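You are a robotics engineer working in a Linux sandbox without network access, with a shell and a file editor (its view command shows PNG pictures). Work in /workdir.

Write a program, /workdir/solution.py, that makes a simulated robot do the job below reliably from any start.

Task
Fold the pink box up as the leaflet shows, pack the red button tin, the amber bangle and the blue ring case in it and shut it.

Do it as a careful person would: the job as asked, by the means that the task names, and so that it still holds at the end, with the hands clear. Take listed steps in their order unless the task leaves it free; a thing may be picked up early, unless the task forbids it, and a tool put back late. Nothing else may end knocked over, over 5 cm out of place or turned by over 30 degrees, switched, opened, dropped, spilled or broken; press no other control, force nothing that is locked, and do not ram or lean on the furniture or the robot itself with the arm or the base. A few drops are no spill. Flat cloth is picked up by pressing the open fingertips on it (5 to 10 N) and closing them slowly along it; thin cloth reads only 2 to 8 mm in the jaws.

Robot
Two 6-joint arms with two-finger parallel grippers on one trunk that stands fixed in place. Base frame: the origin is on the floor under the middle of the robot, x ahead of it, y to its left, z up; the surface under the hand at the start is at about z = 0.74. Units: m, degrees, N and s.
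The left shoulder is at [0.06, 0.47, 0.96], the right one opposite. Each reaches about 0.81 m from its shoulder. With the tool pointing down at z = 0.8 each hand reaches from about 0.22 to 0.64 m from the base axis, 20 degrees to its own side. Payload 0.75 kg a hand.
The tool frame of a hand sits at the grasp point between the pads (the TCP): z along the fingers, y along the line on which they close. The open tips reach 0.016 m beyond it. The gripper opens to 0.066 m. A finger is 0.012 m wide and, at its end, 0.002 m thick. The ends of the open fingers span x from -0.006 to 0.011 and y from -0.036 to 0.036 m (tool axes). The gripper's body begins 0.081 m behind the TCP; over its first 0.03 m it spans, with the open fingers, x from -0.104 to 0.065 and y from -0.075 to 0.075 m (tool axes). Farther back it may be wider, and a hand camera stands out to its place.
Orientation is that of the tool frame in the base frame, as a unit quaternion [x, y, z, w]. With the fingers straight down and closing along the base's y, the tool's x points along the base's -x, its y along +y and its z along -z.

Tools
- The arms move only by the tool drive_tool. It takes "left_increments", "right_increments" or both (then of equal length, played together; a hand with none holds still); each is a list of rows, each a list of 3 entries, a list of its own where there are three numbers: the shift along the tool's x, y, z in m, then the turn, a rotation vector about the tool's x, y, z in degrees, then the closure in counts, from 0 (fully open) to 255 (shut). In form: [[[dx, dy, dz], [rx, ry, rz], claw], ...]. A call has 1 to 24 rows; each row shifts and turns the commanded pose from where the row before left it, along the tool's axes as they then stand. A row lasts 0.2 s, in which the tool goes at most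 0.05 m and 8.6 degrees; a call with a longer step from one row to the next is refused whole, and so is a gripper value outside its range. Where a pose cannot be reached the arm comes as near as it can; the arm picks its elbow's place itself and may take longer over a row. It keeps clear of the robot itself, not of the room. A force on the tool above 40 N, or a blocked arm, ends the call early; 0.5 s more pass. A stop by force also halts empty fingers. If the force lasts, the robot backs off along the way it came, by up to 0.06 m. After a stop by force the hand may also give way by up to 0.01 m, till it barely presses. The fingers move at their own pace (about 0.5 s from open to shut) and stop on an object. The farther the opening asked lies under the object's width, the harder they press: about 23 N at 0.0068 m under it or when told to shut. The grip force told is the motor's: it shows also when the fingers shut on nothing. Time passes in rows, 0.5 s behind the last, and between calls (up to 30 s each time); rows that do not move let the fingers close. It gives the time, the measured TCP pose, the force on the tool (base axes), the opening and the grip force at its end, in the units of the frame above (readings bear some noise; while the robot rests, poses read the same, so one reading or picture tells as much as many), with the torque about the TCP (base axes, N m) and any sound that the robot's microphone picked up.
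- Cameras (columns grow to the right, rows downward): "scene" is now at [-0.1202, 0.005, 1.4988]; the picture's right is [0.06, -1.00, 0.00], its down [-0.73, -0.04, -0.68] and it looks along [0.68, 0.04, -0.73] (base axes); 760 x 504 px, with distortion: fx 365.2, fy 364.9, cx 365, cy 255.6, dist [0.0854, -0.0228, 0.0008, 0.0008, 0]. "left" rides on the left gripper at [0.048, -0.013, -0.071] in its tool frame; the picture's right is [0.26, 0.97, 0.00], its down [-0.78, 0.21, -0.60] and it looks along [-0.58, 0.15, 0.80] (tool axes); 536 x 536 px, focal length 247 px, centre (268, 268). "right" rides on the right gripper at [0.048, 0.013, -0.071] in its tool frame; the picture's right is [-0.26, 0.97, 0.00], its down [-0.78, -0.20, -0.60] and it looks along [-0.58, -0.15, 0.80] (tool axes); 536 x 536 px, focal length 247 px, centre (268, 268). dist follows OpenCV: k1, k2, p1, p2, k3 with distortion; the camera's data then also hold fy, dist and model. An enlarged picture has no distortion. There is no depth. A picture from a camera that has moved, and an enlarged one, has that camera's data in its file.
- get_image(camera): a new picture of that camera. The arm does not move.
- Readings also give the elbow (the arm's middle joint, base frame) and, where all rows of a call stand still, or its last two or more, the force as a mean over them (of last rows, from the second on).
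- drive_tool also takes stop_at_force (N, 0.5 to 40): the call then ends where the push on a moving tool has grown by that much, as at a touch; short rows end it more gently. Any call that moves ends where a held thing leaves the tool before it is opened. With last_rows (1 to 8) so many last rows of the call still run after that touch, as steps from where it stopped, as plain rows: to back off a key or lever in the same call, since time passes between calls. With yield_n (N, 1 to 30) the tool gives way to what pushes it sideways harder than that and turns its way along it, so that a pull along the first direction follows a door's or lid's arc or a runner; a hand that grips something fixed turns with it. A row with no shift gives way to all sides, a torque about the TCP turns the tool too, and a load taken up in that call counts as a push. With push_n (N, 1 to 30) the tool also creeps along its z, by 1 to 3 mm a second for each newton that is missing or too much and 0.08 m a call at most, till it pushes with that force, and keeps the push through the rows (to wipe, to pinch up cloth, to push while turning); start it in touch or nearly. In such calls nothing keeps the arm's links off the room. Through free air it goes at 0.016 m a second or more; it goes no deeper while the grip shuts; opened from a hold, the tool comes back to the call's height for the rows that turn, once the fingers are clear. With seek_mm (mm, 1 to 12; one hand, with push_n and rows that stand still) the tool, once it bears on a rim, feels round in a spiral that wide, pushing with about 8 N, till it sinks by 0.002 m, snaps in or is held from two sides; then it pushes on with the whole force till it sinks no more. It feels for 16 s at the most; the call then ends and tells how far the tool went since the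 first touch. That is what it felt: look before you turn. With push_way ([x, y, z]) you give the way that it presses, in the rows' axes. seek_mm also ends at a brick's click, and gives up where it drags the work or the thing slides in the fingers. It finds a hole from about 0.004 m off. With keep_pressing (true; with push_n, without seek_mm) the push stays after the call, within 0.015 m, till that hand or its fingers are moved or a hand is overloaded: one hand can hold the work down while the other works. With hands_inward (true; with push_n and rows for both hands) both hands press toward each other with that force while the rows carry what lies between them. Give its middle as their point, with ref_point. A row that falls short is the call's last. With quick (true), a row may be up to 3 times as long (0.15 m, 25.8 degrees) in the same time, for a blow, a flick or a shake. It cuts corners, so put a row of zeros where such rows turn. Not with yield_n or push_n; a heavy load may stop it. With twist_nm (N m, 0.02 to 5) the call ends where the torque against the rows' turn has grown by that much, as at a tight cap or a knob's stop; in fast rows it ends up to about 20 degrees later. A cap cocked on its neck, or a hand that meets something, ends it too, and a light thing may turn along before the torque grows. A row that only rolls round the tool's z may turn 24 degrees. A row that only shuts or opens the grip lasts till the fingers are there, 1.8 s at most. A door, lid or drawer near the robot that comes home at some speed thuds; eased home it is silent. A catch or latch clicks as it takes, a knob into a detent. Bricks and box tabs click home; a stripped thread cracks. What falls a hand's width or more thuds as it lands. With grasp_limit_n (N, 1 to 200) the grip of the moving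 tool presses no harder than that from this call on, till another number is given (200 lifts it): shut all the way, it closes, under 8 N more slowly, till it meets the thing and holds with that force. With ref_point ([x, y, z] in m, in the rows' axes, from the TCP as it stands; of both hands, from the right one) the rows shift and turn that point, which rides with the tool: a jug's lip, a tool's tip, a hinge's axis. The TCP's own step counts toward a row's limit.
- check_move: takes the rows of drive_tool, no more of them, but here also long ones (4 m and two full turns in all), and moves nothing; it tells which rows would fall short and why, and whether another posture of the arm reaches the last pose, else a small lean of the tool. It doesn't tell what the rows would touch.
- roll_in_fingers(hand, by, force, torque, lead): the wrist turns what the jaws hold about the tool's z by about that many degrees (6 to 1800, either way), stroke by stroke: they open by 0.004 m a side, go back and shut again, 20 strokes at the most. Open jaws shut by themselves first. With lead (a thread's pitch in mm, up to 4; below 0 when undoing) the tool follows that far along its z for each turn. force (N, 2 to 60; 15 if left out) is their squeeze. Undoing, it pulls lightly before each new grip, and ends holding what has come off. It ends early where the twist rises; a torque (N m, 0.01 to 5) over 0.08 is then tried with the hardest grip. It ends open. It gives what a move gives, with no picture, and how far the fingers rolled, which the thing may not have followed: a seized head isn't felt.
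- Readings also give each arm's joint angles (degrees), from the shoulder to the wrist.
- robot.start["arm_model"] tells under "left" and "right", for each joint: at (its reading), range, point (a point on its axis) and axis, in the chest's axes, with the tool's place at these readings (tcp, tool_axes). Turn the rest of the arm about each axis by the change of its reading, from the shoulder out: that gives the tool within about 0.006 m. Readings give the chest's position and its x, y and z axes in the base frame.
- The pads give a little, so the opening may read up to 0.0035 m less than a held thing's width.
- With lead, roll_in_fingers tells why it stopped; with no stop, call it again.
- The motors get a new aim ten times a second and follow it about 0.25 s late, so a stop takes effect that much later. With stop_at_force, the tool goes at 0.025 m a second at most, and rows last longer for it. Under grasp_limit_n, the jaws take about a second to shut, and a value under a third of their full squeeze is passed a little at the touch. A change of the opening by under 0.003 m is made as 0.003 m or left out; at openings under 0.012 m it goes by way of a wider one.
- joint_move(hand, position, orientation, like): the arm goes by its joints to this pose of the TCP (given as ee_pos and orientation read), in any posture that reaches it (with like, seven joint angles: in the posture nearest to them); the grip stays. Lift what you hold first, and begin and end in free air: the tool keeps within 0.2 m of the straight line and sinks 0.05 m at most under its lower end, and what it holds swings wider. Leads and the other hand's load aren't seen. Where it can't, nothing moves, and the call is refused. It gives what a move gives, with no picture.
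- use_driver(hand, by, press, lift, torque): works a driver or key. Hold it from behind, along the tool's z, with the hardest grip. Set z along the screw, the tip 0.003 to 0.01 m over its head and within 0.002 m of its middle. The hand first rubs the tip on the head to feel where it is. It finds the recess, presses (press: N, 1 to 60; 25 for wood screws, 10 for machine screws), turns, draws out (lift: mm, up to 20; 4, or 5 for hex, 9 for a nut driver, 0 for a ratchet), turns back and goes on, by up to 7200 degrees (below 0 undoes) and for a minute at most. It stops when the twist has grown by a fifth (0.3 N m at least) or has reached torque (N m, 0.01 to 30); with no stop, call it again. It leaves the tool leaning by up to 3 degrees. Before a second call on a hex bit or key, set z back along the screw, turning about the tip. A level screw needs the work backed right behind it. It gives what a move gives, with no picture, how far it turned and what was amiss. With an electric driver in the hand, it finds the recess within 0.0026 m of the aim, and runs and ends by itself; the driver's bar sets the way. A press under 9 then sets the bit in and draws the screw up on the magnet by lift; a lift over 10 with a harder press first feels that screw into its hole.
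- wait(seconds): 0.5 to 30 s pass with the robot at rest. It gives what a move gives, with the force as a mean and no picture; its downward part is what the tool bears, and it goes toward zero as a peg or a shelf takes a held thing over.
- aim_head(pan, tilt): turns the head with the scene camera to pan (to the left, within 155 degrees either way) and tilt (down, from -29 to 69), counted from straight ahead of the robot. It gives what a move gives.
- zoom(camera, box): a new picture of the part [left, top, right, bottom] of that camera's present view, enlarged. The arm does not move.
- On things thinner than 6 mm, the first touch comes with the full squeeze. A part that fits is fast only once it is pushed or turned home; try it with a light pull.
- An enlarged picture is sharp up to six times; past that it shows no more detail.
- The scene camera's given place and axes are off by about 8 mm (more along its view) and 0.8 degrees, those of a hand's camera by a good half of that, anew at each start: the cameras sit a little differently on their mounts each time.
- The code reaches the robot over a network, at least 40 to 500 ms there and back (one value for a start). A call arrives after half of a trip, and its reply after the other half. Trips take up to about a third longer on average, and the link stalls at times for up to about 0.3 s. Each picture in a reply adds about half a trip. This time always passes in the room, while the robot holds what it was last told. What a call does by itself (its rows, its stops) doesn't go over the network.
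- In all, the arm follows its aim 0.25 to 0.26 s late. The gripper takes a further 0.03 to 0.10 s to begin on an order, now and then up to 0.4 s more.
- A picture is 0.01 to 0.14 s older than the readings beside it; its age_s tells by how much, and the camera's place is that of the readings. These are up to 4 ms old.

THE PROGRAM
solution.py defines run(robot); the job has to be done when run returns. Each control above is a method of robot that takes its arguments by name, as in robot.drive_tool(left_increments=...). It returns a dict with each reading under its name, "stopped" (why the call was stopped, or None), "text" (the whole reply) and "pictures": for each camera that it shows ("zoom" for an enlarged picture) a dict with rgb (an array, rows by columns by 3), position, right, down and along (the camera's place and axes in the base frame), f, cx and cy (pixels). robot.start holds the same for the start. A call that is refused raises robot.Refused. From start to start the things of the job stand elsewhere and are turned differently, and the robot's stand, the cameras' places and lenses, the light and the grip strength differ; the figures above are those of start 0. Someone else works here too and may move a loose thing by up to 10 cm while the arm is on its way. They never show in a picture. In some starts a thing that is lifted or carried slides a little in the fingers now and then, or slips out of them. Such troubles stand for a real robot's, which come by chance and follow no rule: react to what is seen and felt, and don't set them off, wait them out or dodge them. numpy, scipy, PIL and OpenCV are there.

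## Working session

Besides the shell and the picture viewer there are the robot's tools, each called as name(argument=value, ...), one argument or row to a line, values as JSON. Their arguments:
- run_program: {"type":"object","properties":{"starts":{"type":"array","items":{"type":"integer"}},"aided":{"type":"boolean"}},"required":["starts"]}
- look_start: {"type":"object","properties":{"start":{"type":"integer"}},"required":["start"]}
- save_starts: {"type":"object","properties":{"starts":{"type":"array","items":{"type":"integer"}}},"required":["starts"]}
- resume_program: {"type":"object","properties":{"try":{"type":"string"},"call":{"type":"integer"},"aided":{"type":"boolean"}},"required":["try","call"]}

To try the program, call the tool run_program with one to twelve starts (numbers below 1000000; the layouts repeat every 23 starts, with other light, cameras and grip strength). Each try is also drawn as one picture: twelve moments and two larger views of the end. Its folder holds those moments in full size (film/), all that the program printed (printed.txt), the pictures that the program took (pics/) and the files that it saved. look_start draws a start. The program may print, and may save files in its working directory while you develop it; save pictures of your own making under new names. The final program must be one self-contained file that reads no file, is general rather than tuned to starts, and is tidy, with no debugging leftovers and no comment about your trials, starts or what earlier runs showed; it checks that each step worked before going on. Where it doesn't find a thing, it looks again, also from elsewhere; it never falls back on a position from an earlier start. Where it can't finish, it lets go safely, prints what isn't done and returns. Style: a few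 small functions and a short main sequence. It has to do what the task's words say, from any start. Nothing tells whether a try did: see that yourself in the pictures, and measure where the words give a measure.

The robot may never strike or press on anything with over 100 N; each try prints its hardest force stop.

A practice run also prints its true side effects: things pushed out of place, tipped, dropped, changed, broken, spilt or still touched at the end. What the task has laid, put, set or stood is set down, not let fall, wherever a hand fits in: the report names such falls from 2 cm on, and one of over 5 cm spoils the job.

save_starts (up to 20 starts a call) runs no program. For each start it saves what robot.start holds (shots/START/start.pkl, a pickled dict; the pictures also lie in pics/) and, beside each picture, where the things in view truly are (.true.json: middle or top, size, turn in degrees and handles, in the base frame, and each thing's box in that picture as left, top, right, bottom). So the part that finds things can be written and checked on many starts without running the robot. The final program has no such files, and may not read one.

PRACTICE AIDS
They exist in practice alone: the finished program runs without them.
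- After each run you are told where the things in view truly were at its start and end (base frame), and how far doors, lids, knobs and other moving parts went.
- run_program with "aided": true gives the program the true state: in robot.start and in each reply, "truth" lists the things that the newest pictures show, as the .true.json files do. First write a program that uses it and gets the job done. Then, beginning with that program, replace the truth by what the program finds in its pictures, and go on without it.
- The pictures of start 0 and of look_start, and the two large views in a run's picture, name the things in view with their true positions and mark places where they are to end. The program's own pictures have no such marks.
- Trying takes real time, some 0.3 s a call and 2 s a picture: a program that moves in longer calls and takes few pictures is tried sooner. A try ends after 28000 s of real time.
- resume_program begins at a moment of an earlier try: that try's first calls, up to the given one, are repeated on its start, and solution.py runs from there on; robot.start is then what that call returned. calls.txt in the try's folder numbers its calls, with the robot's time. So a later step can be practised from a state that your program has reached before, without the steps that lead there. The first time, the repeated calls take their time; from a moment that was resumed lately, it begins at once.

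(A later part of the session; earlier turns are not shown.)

```bash
cd /workdir && ls . src dev runs && cat src/a_geometry.py
```

```text
.:
dev
pics
runs
shots
solution.py
src
start0

dev:
c5.pkl
debug.py
env.py
fitgeo.py
geo.py
kin.py
last.sh
m.sh
mk.sh
mont.py
old
rect.py
t1.py
t2.py
t3.py
t4.py
t5.py

runs:
002_start0
003_start0
004_start5
005_start5
006_start5
007_start5
008_start5
009_start5
010_start5
011_start5
012_start3
013_start5

src:
a_geometry.py
b_vision.py
c_belief.py
d_rig.py
"""Fold the pink mailer box, pack the three things in it and shut it."""
import cv2
import numpy as np
from scipy.optimize import least_squares
from scipy.spatial.transform import Rotation

# ---------------------------------------------------------------- geometry
# A pose is a pair (position, rotation matrix).

X, Y, Z = np.eye(3)
TABLE = 0.74
HANDS = ("left", "right")
OTHER = {"left": "right", "right": "left"}


def unit(v):
    v = np.asarray(v, float)
    return v / np.linalg.norm(v)


def expm(w):
    return cv2.Rodrigues(np.array(w, float))[0]


def logm(R):
    return Rotation.from_matrix(R).as_rotvec()


def rot(axis, degrees):
    return expm(unit(axis) * np.radians(degrees))


def comp(A, B):
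    return A[0] + A[1] @ B[0], A[1] @ B[1]


def inv(A):
    return -A[1].T @ A[0], A[1].T


def put(A, points):
    return np.asarray(points, float) @ A[1].T + A[0]


def nudge(A, x):
    """The pose shifted and turned by x along its own axes."""
    return comp(A, (x[:3], expm(x[3:6])))


def change(A, B):
    p, R = comp(inv(A), B)
    return np.r_[p, logm(R)]


def frame(z, y):
    z = unit(z)
    y = unit(np.asarray(y, float) - z * np.dot(y, z))
    return np.column_stack([np.cross(y, z), y, z])


def aim(lean, toward, closing):
    """Tool axes: leaning `lean` degrees, tips toward the azimuth `toward`; upright, y lies at the azimuth `closing`."""
    return rot(rot(Z, toward) @ -Y, lean) @ frame(-Z, rot(Z, closing) @ X)


def mm(*values):
    return np.array(values, float) / 1000


# ---------------------------------------------------------------- the arms

UPPER, FORE, WRIST = 0.3058, 0.3, 0.1998
LOW = np.array([-175, -104, 2, -175, -105, -175])
HIGH = np.array([175, 70, 178, 175, 126, 175])
STIFFNESS = np.array([63, 270, 220, 25, 45, 10])
TOOL_AXES = np.array([[0, 0, 1.0], [0, 1, 0], [-1, 0, 0]])


def shoulder(hand):
    return np.array([0.06, 0.47 if hand == "left" else -0.47, 0.96])


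def chain(hand, q):
    """The joints' axes, a point on each, and the tool's pose."""
    s = 1 if hand == "right" else -1
    links = (shoulder(hand), 0 * X, 0.0595 * X + 0.3 * Z, FORE * X, 0 * X, 0 * X)
    p, R, axes, points = np.zeros(3), np.eye(3), [], []
    for axis, link, angle in zip((s * Z, Y, Y, s * X, Y, s * X), links, q - np.array([0, 0, 90, 0, 0, 0])):
        p = p + R @ link
        axes.append(R @ axis)
        points.append(p)
        R = R @ expm(axis * np.radians(angle))
    return np.array(axes), np.array(points), (p + WRIST * R[:, 0], R @ TOOL_AXES)


def joints_for(hand, pose, like=None):
    """Elbow-up joint angles for a pose (nearest to `like`), and the reach that is left."""
    s = 1 if hand == "right" else -1
    w = pose[0] - WRIST * pose[1][:, 2] - shoulder(hand)
    heading, out, far = np.arctan2(w[1], w[0]), np.hypot(w[0], w[1]), np.linalg.norm(w)
    up = np.arctan2(w[2], out) + np.arccos(min(1, (UPPER**2 + far**2 - FORE**2) / (2 * UPPER * far)))
    fore = np.arctan2(w[2] - UPPER * np.sin(up), out - UPPER * np.cos(up))
    M = (expm(Z * heading) @ expm(-Y * fore)).T @ pose[1] @ TOOL_AXES.T
    q2 = 78.78 - np.degrees(up)
    options = []
    for k in (1, -1):
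        wrist = np.degrees([s * np.arctan2(k * M[1, 0], -k * M[2, 0]), k * np.arccos(np.clip(M[0, 0], -1, 1)),
                            s * np.arctan2(k * M[0, 1], k * M[0, 2])])
        q = np.r_[s * np.degrees(heading), q2, 90 - np.degrees(fore) - q2, wrist]
        options.append(q if like is None else like + (q - like + 180) % 360 - 180)
    q = options[0] if like is None else min(options, key=lambda q: np.abs(q - like).sum())
    return q, UPPER + FORE - far


def pad(side, opening=0.066):
    """The end of one finger's gripping face, in the tool's frame."""
    return np.array([0.003, side * opening / 2, 0.016])


TIP = pad(0)


def finger(side, opening=0.066, length=0.03):
    """The corners of a finger's wedge, from its end back."""
    return np.array([(x, side * y, 0.016 - b) for b in (0, length)
                     for x in (-0.0018 - 0.343 * b, 0.008 + 0.209 * b)
                     for y in (opening / 2 + 0.091 * b, opening / 2 + 0.0021 + 0.413 * b)])


# ---------------------------------------------------------------- the blank
# Box frame: origin under the middle of the floor, y toward the front wall, x toward the far side.


def blank():
    """Each panel's parent, a point on its crease, its way out from there and its outline."""
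    def strip(half):
        return half + [(-x, y) for x, y in half[::-1]]

    panels = {
        "floor": (None, (0, 0), (0, 0), strip([(86.3, -75.7), (86.3, 75.4)])),
        "front": ("floor", (0, 75.4), (0, 1), strip([(86.3, 75.4), (86.3, 127.9)])),
        "top": ("front", (0, 127.9), (0, 1), strip([(83.5, 127.9), (83.5, 133.8)])),
        "inner": ("top", (0, 133.8), (0, 1), strip([(83.3, 133.8), (80.4, 183.3), (65.6, 183.3), (62.2, 185.8),
                                                    (32.4, 185.8), (29.1, 183.3)])),
        "back": ("floor", (0, -75.7), (0, -1), strip([(86.3, -128.3), (86.3, -75.7)])),
        "lid": ("back", (0, -128.3), (0, -1), strip([(82.3, -270.5), (82.3, -128.3)])),
        "flap": ("lid", (0, -270.5), (0, -1), strip([(65.7, -314.3), (77.3, -270.5)])),
    }
    wall = [(86.3, -72.7), (138.2, -72.7), (138.2, 72.7), (86.3, 72.7)]
    ear = [(88.8, 72.7), (136.3, 72.7), (136.3, 111.4), (126.3, 131.3), (88.8, 131.3)]
    wing = [(82.3, -264.2), (126.6, -246.7), (126.6, -182.7), (118.3, -166), (109.2, -151.7), (100.2, -141.7),
            (91.1, -135.5), (82.3, -133.7)]
    for s, side in ((1, "far"), (-1, "near")):
        panels[side] = ("floor", (s * 86.3, 0), (s, 0), [(s * x, y) for x, y in wall][::s])
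        panels[side + " wing"] = ("lid", (s * 82.3, 0), (s, 0), [(s * x, y) for x, y in wing][::s])
        for e, end in ((1, " front ear"), (-1, " back ear")):
            panels[side + end] = (side, (0, e * 72.7), (0, e), [(s * x, e * y) for x, y in ear][::s * e])
    return {name: (parent, mm(*at, 0), np.array([*out, 0.0]), np.array([mm(*p, 0) for p in outline]))
            for name, (parent, at, out, outline) in panels.items()}


PANELS = blank()
CREASES = list(PANELS)[1:]


def panel_poses(angles):
    poses = {"floor": (0.001 * Z, np.eye(3))}
    for name in CREASES:
        parent, at, out, _ = PANELS[name]
        R = expm(np.array([out[1], -out[0], 0]) * np.radians(angles.get(name, 0)))
        poses[name] = comp(poses[parent], (at - R @ at, R))
    return poses


def rim(outline, gap=0.003):
    """Points along an outline, and its direction at each."""
    points, ways = [], []
    for a, b in zip(outline, np.roll(outline, -1, 0)):
        n = int(np.linalg.norm(b - a) / gap)
        points += [a + (b - a) * (i + 0.5) / n for i in range(n)]
        ways += [unit(b - a)] * n
    return np.array(points), np.array(ways)


RIMS = {name: rim(panel[3]) for name, panel in PANELS.items()}
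```

```bash
cd /workdir && cat src/b_vision.py src/c_belief.py
```

```text
# ---------------------------------------------------------------- pictures


class Picture:
    """One camera picture, with how pink and how bright each pixel is."""

    def __init__(self, data):
        self.data = data
        self.pose = (np.array(data["position"], float),
                     frame(data["along"], np.array(data["down"], float)))
        self.rgb = cv2.GaussianBlur(data["rgb"].astype(np.float32), (0, 0), 0.9)
        r, g, b = cv2.split(self.rgb)
        self.light = (r + g + b) / 3
        self.pink = np.where(r > g, (r + b - 2 * g) / (self.light + 12), 0).astype(np.float32)

    def project(self, camera, points):
        c, d = self.data, (points - camera[0]) @ camera[1]
        x, y = (d[..., i] / np.maximum(d[..., 2], 0.01) for i in (0, 1))
        if c.get("dist") is not None:
            k1, k2, p1, p2, k3 = c["dist"]
            r2 = np.minimum(x * x + y * y, 2.5)
            g = 1 + k1 * r2 + k2 * r2**2 + k3 * r2**3
            x, y = x * g + 2 * p1 * x * y + p2 * (r2 + 2 * x * x), y * g + p1 * (r2 + 2 * y * y) + 2 * p2 * x * y
        return np.stack([c["f"] * x + c["cx"] - 0.5, c.get("fy", c["f"]) * y + c["cy"] - 0.5], -1)

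    def silhouette(self, camera, angles):
        mask = np.zeros(self.light.shape, np.uint8)
        for name, pose in panel_poses(angles).items():
            outline = put(pose, PANELS[name][3])
            if ((outline - camera[0]) @ camera[1][:, 2]).max() > 0.01:
                corners = np.clip(self.project(camera, outline), -8000, 8000)
                cv2.fillPoly(mask, [np.round(corners * 4).astype(np.int32)], 1, shift=2)
        return mask

    def levels(self, mask):
        """How pink the card and its surroundings are, and the light below which a pixel is the robot."""
        card = (mask > 0) & (self.pink > 0.2)
        if card.sum() < 200:
            return 0.35, 0.0, 50.0
        light = np.median(self.light[card])
        rest = (mask == 0) & (self.light > 0.45 * light) & (self.pink < 0.2)
        return np.median(self.pink[card]), np.median(self.pink[rest]) if rest.any() else 0.0, 0.36 * light


def sample(image, pixels):
    p = pixels.astype(np.float32).reshape(len(pixels), -1, 2)
    return cv2.remap(image, p[..., 0], p[..., 1], cv2.INTER_LINEAR).reshape(pixels.shape[:-1])


def card_edges(picture, camera, angles, reach):
    """For each panel: its rim points on the silhouette, the card's edge seen next to them and the normals."""
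    mask = picture.silhouette(camera, angles)
    card, rest, dark = picture.levels(mask)
    level, steps, found = (card + rest) / 2, np.arange(-reach - 5.0, reach + 6), {}
    for name, pose in panel_poses(angles).items():
        points, ways = RIMS[name]
        face = np.sign((camera[0] - put(pose, points[0])) @ pose[1][:, 2])
        points = points + 0.0009 * face * Z
        p = picture.project(camera, put(pose, points))
        d = picture.project(camera, put(pose, points + 1e-4 * ways)) - p
        n = face * np.stack([-d[:, 1], d[:, 0]], 1) / (np.linalg.norm(d, axis=1, keepdims=True) + 1e-12)
        ok = (p > 3).all(1) & (p < np.array(mask.shape[::-1]) - 4).all(1)
        ok &= (put(pose, points) - camera[0]) @ camera[1][:, 2] > 0.02
        ok &= ~sample(mask, p[:, None] + np.array([3, 6, 10])[:, None] * n[:, None]).any(1)
        if not ok.any():
            continue
        points, p, n = points[ok], p[ok], n[ok]
        lines = p[:, None] + steps[:, None] * n[:, None]
        pink, light, i = sample(picture.pink, lines), sample(picture.light, lines), np.arange(5, len(steps) - 6)
        on = pink > level
        edge = on[:, i - 4] & on[:, i - 2] & on[:, i] & ~on[:, i + 1] & ~on[:, i + 3] & ~on[:, i + 5]
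        edge &= (light[:, i - 3] > dark) & (light[:, i + 5] > dark) & (pink[:, i - 3] < card + 0.35)
        rows = np.flatnonzero(edge.any(1))
        if len(rows):
            j = i[np.where(edge[rows], abs(steps[i] + 0.5), 1e9).argmin(1)]
            shift = steps[j] + (pink[rows, j] - level) / (pink[rows, j] - pink[rows, j + 1])
            found[name] = points[rows], p[rows] + shift[:, None] * n[rows], n[rows]
    return found


def fit_card(picture, camera, angles, covariance, reaches):
    """Fit the camera's pose in the box frame and the fold angles: their change, its covariance, the points that agree."""
    prior, y = np.linalg.inv(covariance), np.zeros(len(covariance))

    def state(y):
        return nudge(camera, y), {name: angles[name] + np.degrees(a) for name, a in zip(CREASES, y[6:])}

    def misfit(y):
        at, folds = state(y)
        poses = panel_poses(folds)
        return np.concatenate([[]] + [((picture.project(at, put(poses[name], points)) - seen) * n).sum(1)
                                      for name, (points, seen, n) in found.items()])

    for reach in reaches:
        found, spread = card_edges(picture, *state(y), reach), max(0.5, reach / 4)
        e = misfit(y)
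        J = np.stack([(misfit(y + d) - e) / 1e-5 for d in 1e-5 * np.eye(len(y))], 1)
        for _ in range(3):
            weight = 1 / (1 + (e / spread) ** 2) / (3 * spread) ** 2
            information = J.T @ (J * weight[:, None]) + prior
            y = y - np.linalg.solve(information, J.T @ (weight * e) + prior @ y)
            e = misfit(y)
    return y, np.linalg.inv(information), int((abs(e) < 1.5).sum())


def finger_edges(picture, camera, reach):
    """The open fingers' outline in a hand camera: rows of two corners and a pixel seen between them."""
    rows, steps = [], np.arange(-reach - 3.0, reach + 4)
    for corners in (finger(1), finger(-1)):
        p = picture.project(camera, corners)
        hull = cv2.convexHull(p.astype(np.float32), returnPoints=False)[:, 0]
        for a, b in zip(hull, np.roll(hull, -1)):
            length = np.linalg.norm(p[b] - p[a])
            if min(a, b) > 3 or length < 8:
                continue
            d = (p[b] - p[a]) / length
            n = np.array([d[1], -d[0]]) * np.sign((p[a] - p.mean(0)) @ [d[1], -d[0]])
            starts = p[a] + np.arange(3, length - 2, 3)[:, None] * d
            for start, v in zip(starts, sample(picture.light, starts[:, None] + steps[:, None] * n)):
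                j = ((v[2:] - v[:-2]) / (v[2:] + v[:-2] + 20))[2:-2].argmax() + 3
                if v[j + 3] > 1.6 * v[j - 3] + 10:
                    at = np.interp((v[j - 3] + v[j + 3]) / 2, np.maximum.accumulate(v[j - 3:j + 4]), steps[j - 3:j + 4])
                    rows.append((*corners[a], *corners[b], *(start + at * n)))
    return np.array(rows).reshape(-1, 8)


def find_mount(picture, told):
    """Where a hand camera really sits on its tool, from the open fingers that it sees."""
    def misfit(x):
        a = picture.project(nudge(told, x), edges[:, :3])
        d, seen = picture.project(nudge(told, x), edges[:, 3:6]) - a, edges[:, 6:] - a
        e = (d[:, 0] * seen[:, 1] - d[:, 1] * seen[:, 0]) / np.linalg.norm(d, axis=1) / max(reach / 4, 0.5)
        return np.r_[np.sign(e) * np.sqrt(np.log1p(e**2)) / 2, x / mm(3, 3, 7, 4, 4, 4)]

    x = np.zeros(6)
    for reach in (30, 20, 12, 8, 5, 3):
        edges = finger_edges(picture, nudge(told, x), reach)
        x = least_squares(misfit, x, x_scale=0.001, max_nfev=8).x
    return nudge(told, x)


# ---------------------------------------------------------------- what the robot believes


class Belief:
    """A Kalman filter over the arms' and cameras' errors, the box's pose and its fold angles."""

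    JOINTS = {"left": slice(0, 6), "right": slice(6, 12)}
    SHIFT = {"left": slice(12, 15), "right": slice(15, 18)}
    CAMERA = {"left": slice(18, 24), "right": slice(24, 30), "scene": slice(30, 36)}
    BOX, FOLDS = slice(36, 39), slice(39, 39 + len(CREASES))

    def __init__(self):
        arm, mount = np.radians([1, 1, 1.3, 3.5, 1.5, 3.5]), mm(0.7, 0.7, 0.7, 5, 5, 5)
        self.P = np.diag(np.r_[arm, arm, [0.001] * 6, mount, mount, mm(6, 6, 12, 14, 14, 14),
                               0.01, 0.01, 0.03, [0.002] * len(CREASES)] ** 2)
        self.x = np.zeros(len(self.P))
        self.mount = {}

    def box(self, x=None):
        a, b, yaw = (self.x if x is None else x)[self.BOX]
        return np.array([a, b, TABLE]), expm(Z * yaw)

    @property
    def angles(self):
        return dict(zip(CREASES, np.degrees(self.x[self.FOLDS])))

    def expect(self, name, degrees, doubt):
        """Start afresh on a fold angle."""
        i = self.FOLDS.start + CREASES.index(name)
        self.P[i], self.P[:, i] = 0, 0
        self.x[i], self.P[i, i] = np.radians(degrees), np.radians(doubt) ** 2

    def doubt_box(self, metres):
        self.P[self.BOX, self.BOX] += np.diag(np.array([metres, metres, 6 * metres]) ** 2)

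    def true_tool(self, hand, read, q, x=None):
        """Where the tool is when its pose and joints read so."""
        x = self.x if x is None else x
        error = comp(inv(chain(hand, q)[2]), chain(hand, q + np.degrees(x[self.JOINTS[hand]]))[2])
        p, R = comp(read, error)
        return p + x[self.SHIFT[hand]], R

    def read_tool(self, hand, true, like):
        """The pose and joints that read when the tool is truly there."""
        true = true[0] - self.x[self.SHIFT[hand]], true[1]
        q = joints_for(hand, true, like)[0]
        read = q - np.degrees(self.x[self.JOINTS[hand]])
        return comp(true, comp(inv(chain(hand, q)[2]), chain(hand, read)[2])), read

    def camera(self, name, picture, q=None, x=None):
        """The true pose of the camera that took a picture."""
        x = self.x if x is None else x
        if name == "scene":
            return nudge(picture.pose, x[self.CAMERA[name]])
        told, true = self.mount[name]
        return nudge(comp(self.true_tool(name, comp(picture.pose, inv(told)), q, x), true), x[self.CAMERA[name]])

    def update(self, name, picture, q=None, reaches=(30, 20, 12, 8, 5, 3, 3), least=40):
        """Take in a picture of the box; tells how many edge points agree with the result."""
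        def view(x):
            return comp(inv(self.box(x)), self.camera(name, picture, q, x))

        now, n = view(self.x), len(self.x)
        G = np.vstack([np.stack([change(now, view(self.x + d)) / 1e-4 for d in 1e-4 * np.eye(n)], 1),
                       np.eye(n)[self.FOLDS]])
        slack = mm(0.5, 0.5, 0.5, 1, 1, 1) if name == "scene" else mm(0.8, 0.8, 0.8, 4, 4, 4)
        before = G @ self.P @ G.T + np.diag(np.r_[slack, [0.003] * len(CREASES)] ** 2)
        y, after, agree = fit_card(picture, now, self.angles, before, reaches)
        if agree >= least:
            gain = self.P @ G.T @ np.linalg.inv(before)
            self.x = self.x + gain @ y
            self.P = self.P - gain @ (before - after) @ gain.T
        return agree
```

```bash
cd /workdir && cat src/d_rig.py dev/debug.py dev/mk.sh dev/last.sh dev/m.sh dev/env.py; sed -n '/^def calibrate/,$p' solution.py
```

```text
# ---------------------------------------------------------------- driving the robot


class Trouble(Exception):
    """A step did not work."""


def read_pose(readings, hand):
    return np.array(readings[hand + "_ee_pos"], float), Rotation.from_quat(readings[hand + "_orientation"]).as_matrix()


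def between(A, B, t):
    return A[0] + t * (B[0] - A[0]), A[1] @ expm(t * logm(A[1].T @ B[1]))


def claw(opening):
    return int(round(255 * (1 - np.clip(opening / 0.066, 0, 1))))


class Rig:
    """The robot, driven in true poses of the base frame."""

    def __init__(self, robot):
        self.robot, self.readings, self.belief = robot, dict(robot.start), Belief()
        self.command = {hand: read_pose(self.readings, hand) for hand in HANDS}
        self.claw = {hand: 0 for hand in HANDS}
        self.scene = Picture(robot.start["pictures"]["scene"])
        for hand in HANDS:
            picture = Picture(robot.start["pictures"][hand])
            told = comp(inv(self.command[hand]), picture.pose)
            self.belief.mount[hand] = told, find_mount(picture, told)

    def call(self, control, **arguments):
        reply = getattr(self.robot, control)(**arguments)
        self.readings.update(reply)
        return reply

    def joints(self, hand):
        return np.delete(np.array(self.readings[hand + "_joint angles"], float), 2)

    def tool(self, hand):
        return self.belief.true_tool(hand, read_pose(self.readings, hand), self.joints(hand))

    def aimed(self, hand):
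        """The true pose that the hand was last sent to."""
        return self.belief.true_tool(hand, self.command[hand], self.joints(hand))

    def force(self, hand):
        return np.array(self.readings[hand + "_force"], float)

    def opening(self, hand):
        return self.readings[hand + "_opening"]

    def pressing(self, hand, pose, force, point=TIP):
        """The pose to command so that a point of the tool, held at `pose`, pushes with `force`."""
        axes, points, _ = chain(hand, joints_for(hand, pose, self.joints(hand))[0])
        give = np.cross(axes, put(pose, point) - points) @ force / STIFFNESS
        return pose[0] + give @ np.cross(axes, pose[0] - points), expm(give @ axes) @ pose[1]

    def move(self, hand, poses, opening=None, step=0.025, turn=7.0, rest=0, **options):
        """Drive through poses, then rest for some rows; tells whether it got through unstopped."""
        if opening is not None:
            self.claw[hand] = claw(opening)
        last, q, way = self.aimed(hand), self.joints(hand), []
        for pose in poses:
            d = change(last, pose)
            n = int(np.ceil(max(np.linalg.norm(d[:3]) / step, np.degrees(np.linalg.norm(d[3:])) / turn, 1e-9)))
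            for i in range(1, n + 1):
                read, q = self.belief.read_tool(hand, between(last, pose, i / n), q)
                way.append(read)
            last = pose
        return self.drive(hand, way + [way[-1] if way else self.command[hand]] * rest, **options)

    def drive(self, hand, way, **options):
        rows, last = [], self.command[hand]
        for pose in way:
            d = change(last, pose)
            n = int(np.ceil(max(np.linalg.norm(d[:3]) / 0.049, np.degrees(np.linalg.norm(d[3:])) / 8.5, 1e-9)))
            rows += [between(last, pose, i / n) for i in range(1, n + 1)]
            last = pose
        for i in range(0, len(rows), 24):
            poses = [self.command[hand]] + rows[i:i + 24]
            steps = [change(a, b) for a, b in zip(poses, poses[1:])]
            reply = self.call("drive_tool", **options, **{hand + "_increments": [
                [d[:3].tolist(), np.degrees(d[3:]).tolist(), self.claw[hand]] for d in steps]})
            self.command[hand] = read_pose(reply, hand) if reply["stopped"] else poses[-1]
            if reply["stopped"]:
                return False
        return True

    def grip(self, hand, opening, rest=1, **options):
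        return self.move(hand, [], opening, rest=rest, **options)

    def shift(self, hand, by, **options):
        p, R = self.aimed(hand)
        return self.move(hand, [(p + by, R)], **options)

    def settle(self, hand, pose, point=TIP, within=0.001, **options):
        """Go to a pose in free air and take out what the soft joints leave."""
        self.move(hand, [pose], rest=2, **options)
        for _ in range(3):
            error = put(pose, point) - put(self.tool(hand), point)
            if np.linalg.norm(error) < within:
                break
            self.shift(hand, 0.8 * error, rest=1)

    def at(self, point, axes, of=TIP):
        """The tool pose that puts its point `of` on a point of the box frame, with axes given in that frame."""
        return comp(self.belief.box(), (np.asarray(point, float) - axes @ of, axes))

    def picture(self, camera):
        return Picture(self.call("get_image", camera=camera)["pictures"][camera])

    def close_up(self, points):
        """An enlarged scene picture that holds these points."""
        p = self.scene.project(self.belief.camera("scene", self.scene), np.asarray(points))
        size = np.array(self.scene.light.shape[::-1], float)
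        half = size * np.clip((np.ptp(p, axis=0) / size).max() * 1.15, 1 / 6, 0.99) / 2
        middle = np.clip((p.min(0) + p.max(0)) / 2, half, size - half)
        return Picture(self.call("zoom", camera="scene", box=[*(middle - half), *(middle + half)])["pictures"]["zoom"])

    def look(self, camera="scene", **options):
        """Update the belief from a new picture of the box."""
        if camera != "scene":
            return self.belief.update(camera, self.picture(camera), self.joints(camera), **options)
        poses = panel_poses(self.belief.angles)
        corners = np.vstack([put(poses[name], PANELS[name][3]) for name in PANELS])
        return self.belief.update(camera, self.close_up(put(self.belief.box(), corners)), **options)


import pickle, traceback, time
np.set_printoptions(precision=4, suppress=True, linewidth=170)
LOG = open('log.txt', 'w')
def log(*a): print(*a, file=LOG); LOG.flush()
NAMES={'front wall':'front','wall top':'top','inner wall':'inner','back wall':'back','lid':'lid','lid flap':'flap','left side':'far','right side':'near','left front ear':'far front ear','left back ear':'far back ear','right front ear':'near front ear','right back ear':'near back ear','left lid wing':'far wing','right lid wing':'near wing'}
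def short(k): return k if ' ' not in k else k[0]+''.join(w[0] for w in k.split()[1:]).upper()
def overlay(pic,camera,ang):
    im=pic.data['rgb'][...,::-1].copy()
    for k,T in panel_poses(ang).items(): cv2.polylines(im,[np.round(np.clip(pic.project(camera,put(T,PANELS[k][3])),-4000,4000)*8).astype(np.int32)],True,(0,255,0),1,cv2.LINE_AA,3)
    return im
class Dev(Rig):
    def __init__(s,robot):
        s.T={}; s.n=0; s.marks={}; s.k=0
        if robot.start['time_s']>0:
            st=pickle.load(open('/workdir/dev/state.pkl','rb')); s.__dict__.update(st); s.belief=Belief(); s.belief.__dict__.update(st['belief']); s.scene=Picture(st['scene']); s.robot=robot; s.readings.update(robot.start); s.marks={}
        else: super().__init__(robot)
        s.note(robot.start)
    def note(s,r):
        for t in r.get('truth',[]): s.T[t['name'].replace('pink box ','')]=t
    def call(s,c,**a):
        r=super().call(c,**a); s.n+=1; s.note(r)
        if r.get('stopped'): log('   STOP',s.n,r['stopped'][:110])
        for l in r['text'].split('\n'):
            if any(w in l for w in('sound','heard','click','thud','short')): log('   TEXT',s.n,l[:150])
        return r
    def mark(s,name):
        st={k:v for k,v in s.__dict__.items() if k not in('robot','marks')}; st['belief']=dict(s.belief.__dict__); st['scene']=s.scene.data; st['readings']={k:v for k,v in s.readings.items() if k!='pictures'}
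        pickle.dump(st,open(f'state_{name}.pkl','wb')); log('== mark',name,'call',s.n,'t',s.readings['time_s'])
    def true_angles(s): return {NAMES[k]:t['now'] for k,t in s.T.items() if k in NAMES}
    def cheat(s,box=False):
        for k,a in s.true_angles().items(): s.belief.expect(k,a,0.3)
        if box: b=s.T['pink box']; s.belief.x[Belief.BOX]=*b['centre'][:2],np.radians((b['yaw']+360)%360-180)
    def say(s,tag,h=None,F=TIP):
        b=s.T.get('pink box'); B=s.belief.box(); o=f'{s.n} {tag:7s}'
        if h:
            T=comp(inv(B),s.tool(h)); o+=f" {h[0]} {(put(T,F)*1000).round(1)} F{(B[1].T@s.force(h)).round(0)} op{s.opening(h)*1000:.0f}/{s.readings[h+'_gripper_force']:.0f}"
        o+=' '+' '.join(f'{short(k)}={v:.0f}' if abs(v)>9 else f'{short(k)}={v}' for k,v in s.true_angles().items() if abs(v)>0.5)
        if b: o+=f" box{((np.array(b['centre'])-B[0])*1000).round().astype(int)}{(b['yaw']-np.degrees(s.belief.x[38]))%360-180:.0f} {b['tilt'] or ''}"
        log(o)
    def snap(s,P=None,r=0.1):
        P=put(s.belief.box(),np.zeros(3) if P is None else P); return s.close_up([P-r*Y,P+r*Y])
def run(robot):
    g=Dev(robot)
    try: main(g)
    except Exception: log(traceback.format_exc()[-800:])
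    g.mark('end')
#!/bin/bash
cat /workdir/src/[a-y]_*.py /workdir/dev/debug.py - > /workdir/solution.py
#!/bin/bash
cd /workdir; d=$(ls -d runs/* | tail -1); cat $d/log.txt; ls $d/pics/*.png | xargs -n1 basename | grep -v 000_ | sed 's/.png//' | tr '\n' ' '
#!/bin/bash
# m.sh cols width [ids]: montage of the last run's pictures
cd /workdir; d=$(ls -d runs/* | tail -1); c=$1; w=$2; shift 2
if [ $# = 0 ]; then f=$(ls $d/pics/*.png | grep -v /000_); else f=$(for i in "$@"; do ls $d/pics/${i}_*.png; done); fi
python3 dev/mont.py $c $w $f
import os,json,sys,glob;os.chdir('/tmp')
for f in sorted(glob.glob('/workdir/src/[a-y]_*.py'))+['/workdir/dev/debug.py']: exec(compile(open(f).read(),f,'exec'))
os.chdir('/workdir'); sys.path.insert(0,'/workdir/dev')
from mont import mont
def load(f):
    c=json.load(open(f+'.json')); c={k:(np.array(v) if isinstance(v,list) else v) for k,v in c.items()}
    c['rgb']=cv2.imread(f+'.png')[...,::-1].copy(); return c
def calibrate(g):
    g.cheat(True)
    g.move('left',[(np.array([0.28,0.3,1.0]),aim(0,0,90))]); g.move('right',[(np.array([0.28,-0.4,1.0]),aim(0,0,90))],rest=2)
    log(g.look(reaches=(40,30,20,12,8,5,3,3)))
    for h,s in(('right',-1),('left',1)):
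        for p,R in(([-70,60*s,110],aim(15,-90*s,90)),([-50,40*s,90],aim(35,-110*s,90-50*s)),([20,50*s,80],aim(25,-20*s,90-90*s))):
            g.move(h,[g.at(mm(*p),R)],rest=3); n=g.look(h,reaches=(50,40,30,20,12,8,5,3,3)); log(h,n,np.degrees(g.belief.x[Belief.JOINTS[h]]).round(1),g.joints(h))
        g.move(h,[(np.array([0.3,0.3*s,0.95]),aim(0,0,90))])
    g.say('cal')
def main(g):
    calibrate(g)
    h='left'; T=g.at(mm(0,60,2),aim(45,-100,90))
    g.move(h,[(T[0]+0.04*Z,T[1])],0); g.settle(h,(T[0]+0.005*Z,T[1])); g.move(h,[g.pressing(h,T,-14*Z)],rest=2); g.say('hold',h)
    g.mark('held')
    h='right'; F=pad(1); R=aim(10,0,180); B=g.belief.box()[1]
    g.move(h,[g.at(mm(-145,-40,50),R,F)]); g.settle(h,g.at(mm(-142,-40,5),R,F),F); g.say('over',h,F)
    g.move(h,[g.pressing(h,g.at(mm(-142,-40,0),R,F),-4*Z,F)],rest=1); g.say('down',h,F)
    g.move(h,[g.pressing(h,g.at(mm(-138,-40,0),R,F),-3*Z+7*B[:,0],F)],rest=2); g.say('push',h,F)
    for a in (0,5,10,15,20,30,40,50):
        d=rot(Y,a)@-X
        g.move(h,[g.pressing(h,g.at(mm(-86.3,-40,0)+0.052*d,R,F),-5*B@d+2*Z,F)],rest=1); g.say(f'a{a}',h,F)
    g.picture(h)
    g.shift(h,B@mm(-30,0,10),rest=2); g.say('off',h,F)
```

View /workdir/start0/pics/000_scene.png

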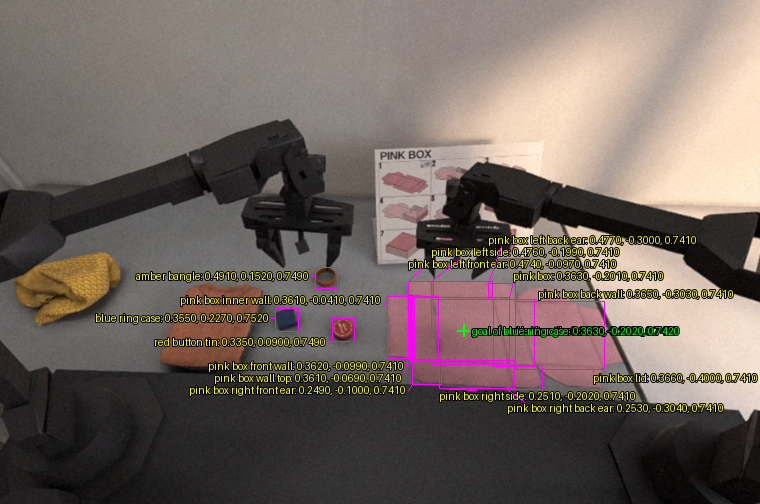

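```bash
cd /workdir && cat runs/013_start5/log.txt; ls runs/013_start5 runs/013_start5/film pics; cat shots/5/pics/*scene*.true.json 2>/dev/null | head -c 3000; ls shots/5 shots/5/pics
```

```text
488
right 265 [ 0.5 -0.1  0.3 -1.  -0.6  2.2] [50.6 23.8 96.1 12.4 48.8 45.6]
right 200 [ 0.3 -0.1  0.4 -0.8 -0.9  1.5] [ 40.8  31.9  93.3  45.6  49.3 -37.1]
right 162 [ 0.1  0.1  0.2 -0.7 -0.8  1.3] [ 52.3  34.2  86.7 -20.7  40.6 -22.5]
left 239 [ 1.7  0.1 -0.4 -3.  -2.1 -1.8] [51.4 30.  85.9 11.4 53.5 43.4]
left 241 [ 1.7  0.1 -0.2 -3.2 -2.4 -1.8] [ 41.   37.3  83.4  44.1  55.7 -31.1]
left 240 [ 1.9  0.1 -0.  -3.  -2.7 -1.6] [ 52.   39.3  77.4 -16.1  45.9 -25.1]
17 cal      box[-3  2  1]0 
21 hold    l [-0.2 61.1  3.3] F[-3.  2. 21.] op0/26  box[-3  2  1]0 
== mark held call 21 t 46.9
25 over    r [-141.7  -40.6    4.9] F[-1. -2.  1.] op66/0  box[-3  2  1]0 
26 down    r [-142.   -41.     0.6] F[-0. -0.  1.] op66/0  box[-3  2  1]0 
27 push    r [-130.3  -46.3   -0.5] F[-8. -5.  1.] op66/0  box[2 3 1]3 
28 a0      r [-130.2  -46.1   -0.5] F[-5. -4. -0.] op66/0  box[3 3 1]3 
29 a5      r [-130.2  -46.    -0.3] F[-4. -2. -1.] op66/0  box[3 3 1]3 
30 a10     r [-130.   -46.9    0.3] F[-3.  1. -2.] op66/0 near=0.7 box[3 3 1]3 
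31 a15     r [-120.3  -50.9    4.7] F[ 0.  0. -2.] op66/0 near=1.0 box[3 3 1]3 
32 a20     r [-119.9  -50.9    8.2] F[ 0. -0. -2.] op66/0 near=1.0 box[3 3 1]3 
33 a30     r [-118.2  -50.4   15.8] F[ 0.  1. -2.] op66/0 near=1.0 box[3 3 1]3 
34 a40     r [-114.9  -51.2   21.4] F[-0. -0. -3.] op66/0 near=1.0 box[3 3 1]3 
35 a50     r [-111.6  -50.4   27.2] F[-1. -0. -3.] op66/0 near=1.0 box[3 3 1]3 
37 off     r [-137.1  -46.1   41.6] F[ 2.  4. -2.] op66/0 near=1.0 box[3 3 1]3 
== mark end call 37 t 69.6
pics:
leaf.png
m.png
m0.png
m1.png

runs/013_start5:
calls.txt
film
film.png
log.txt
pics
printed.txt
solution.py
state_end.pkl
state_held.pkl

runs/013_start5/film:
00_0s.png
01_6s.png
02_11s.png
03_19s.png
04_27s.png
05_35s.png
06_42s.png
07_50s.png
08_56s.png
09_61s.png
10_66s.png
11_70s.png
{"time_s": 0.0, "things": [{"name": "pink box", "centre": [0.416, -0.016, 0.741], "size": [0.172, 0.151, 0.002], "yaw": 178.0, "tilt": 0, "foot_top_z": [0.74, 0.742], "box": [361, 306, 428, 372]}, {"name": "red button tin", "centre": [0.443, 0.259, 0.749], "size": [0.052, 0.052, 0.019], "yaw": -97.0, "tilt": 0, "foot_top_z": [0.74, 0.759], "box": [279, 307, 300, 327]}, {"name": "pink box inside", "top": [0.416, -0.017, 0.742], "size": [0.146, 0.116], "yaw": 178.0}, {"name": "amber bangle", "centre": [0.56, 0.279, 0.749], "size": [0.058, 0.058, 0.018], "yaw": -93.0, "tilt": 0, "foot_top_z": [0.74, 0.758], "box": [282, 274, 304, 292]}, {"name": "blue ring case", "centre": [0.59, 0.191, 0.752], "size": [0.045, 0.045, 0.024], "yaw": 130.0, "tilt": 0, "foot_top_z": [0.74, 0.764], "box": [316, 267, 337, 286]}, {"name": "pink box right side", "centre": [0.303, -0.012, 0.741], "moves": "turns", "axis": [0.03, 1.0, 0.0], "pivot": [0.329, -0.013, 0.741], "now": -0.0, "shut_open": [90.0, 0.0],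 "box": [359, 364, 426, 395]}, {"name": "pink box right back ear", "centre": [0.3, -0.114, 0.741], "handles": [[0.304, -0.136, 0.741]], "moves": "turns", "axis": [-1.0, 0.03, 0.0], "pivot": [0.3, -0.085, 0.741], "now": 0.0, "shut_open": [90.0, 0.0], "box": [425, 373, 453, 397]}, {"name": "pink box inner wall", "centre": [0.421, 0.144, 0.741], "handles": [[0.421, 0.162, 0.741]], "moves": "turns", "axis": [1.0, -0.03, 0.0], "pivot": [0.42, 0.118, 0.741], "now": -0.0, "shut_open": [90.0, 0.0], "box": [315, 303, 349, 361]}, {"name": "small folded orange t-shirt", "centre": [0.44, 0.485, 0.771], "size": [0.189, 0.229, 0.021], "yaw": -89.0, "tilt": 0, "foot_top_z": [0.758, 0.783], "box": [145, 276, 247, 349]}, {"name": "pink box wall top", "centre": [0.42, 0.115, 0.741], "moves": "turns", "axis": [1.0, -0.03, 0.0], "pivot": [0.42, 0.112, 0.741], "now": -0.0, "shut_open": [90.0, 0.0], "box": [337, 304, 350, 361]}, {"name": "pink box right front ear", "centre": [0.307, 0.09, 0.741], "handles": [[0.311, 0.112, 0.741]], "moves": "turns", "axis": [1.0, -0.03, 0.0], "pivot": [0.305, 0.06, 0.741], "now": -0.0, "shut_open": [90.0, 0.0], "box": [333, 362, 362, 385]}, {"name": "pink box back wall", "centre": [0.412, -0.118, 0.741], "moves": "turns", "axis": [-1.0, 0.03, 0.0], "pivot": [0.413, -0.091, 0.741], "now": -0.0, "shut_open": [90.0, 0.0], "box": [426, 311, 451, 376]}, {"name": "pink box right lid wing", "centre": [0.307, -0.215, 0.741], "handles": [[0.29, -0.227, 0.741]], "moves": "turns", "axis": [0.03, 1.0, 0.0], "pivot": [0.327, -0.213, 0.741], "now": 0.0, "shut_open": [90.0, 0.0], "box": [453, 374, 515, 401]}, {"name": "small folded blue t-shirt", "centre": [0.443, 0.489, 0.75], "size": [0.189, 0.229, 0.021], "yaw": -91.0, "tilt": 0, "foot_top_z": [0.738, 0.762], "box": [147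, 289, 249, 353]}, {"name": "pink box front wall", "centre": [0.419, 0.086, 0.741], "moves": "turns", "axis": [1.0, -0.03, 0.0], "pivot": [0.418, 0.06, 0.741], "now": -0.0, "shut_open": [90.0, 0.0], "boshots/5:
pics
start.pkl

shots/5/pics:
000_left.json
000_left.png
000_left.true.json
000_right.json
000_right.png
000_right.true.json
000_scene.json
000_scene.png
000_scene.true.json
```

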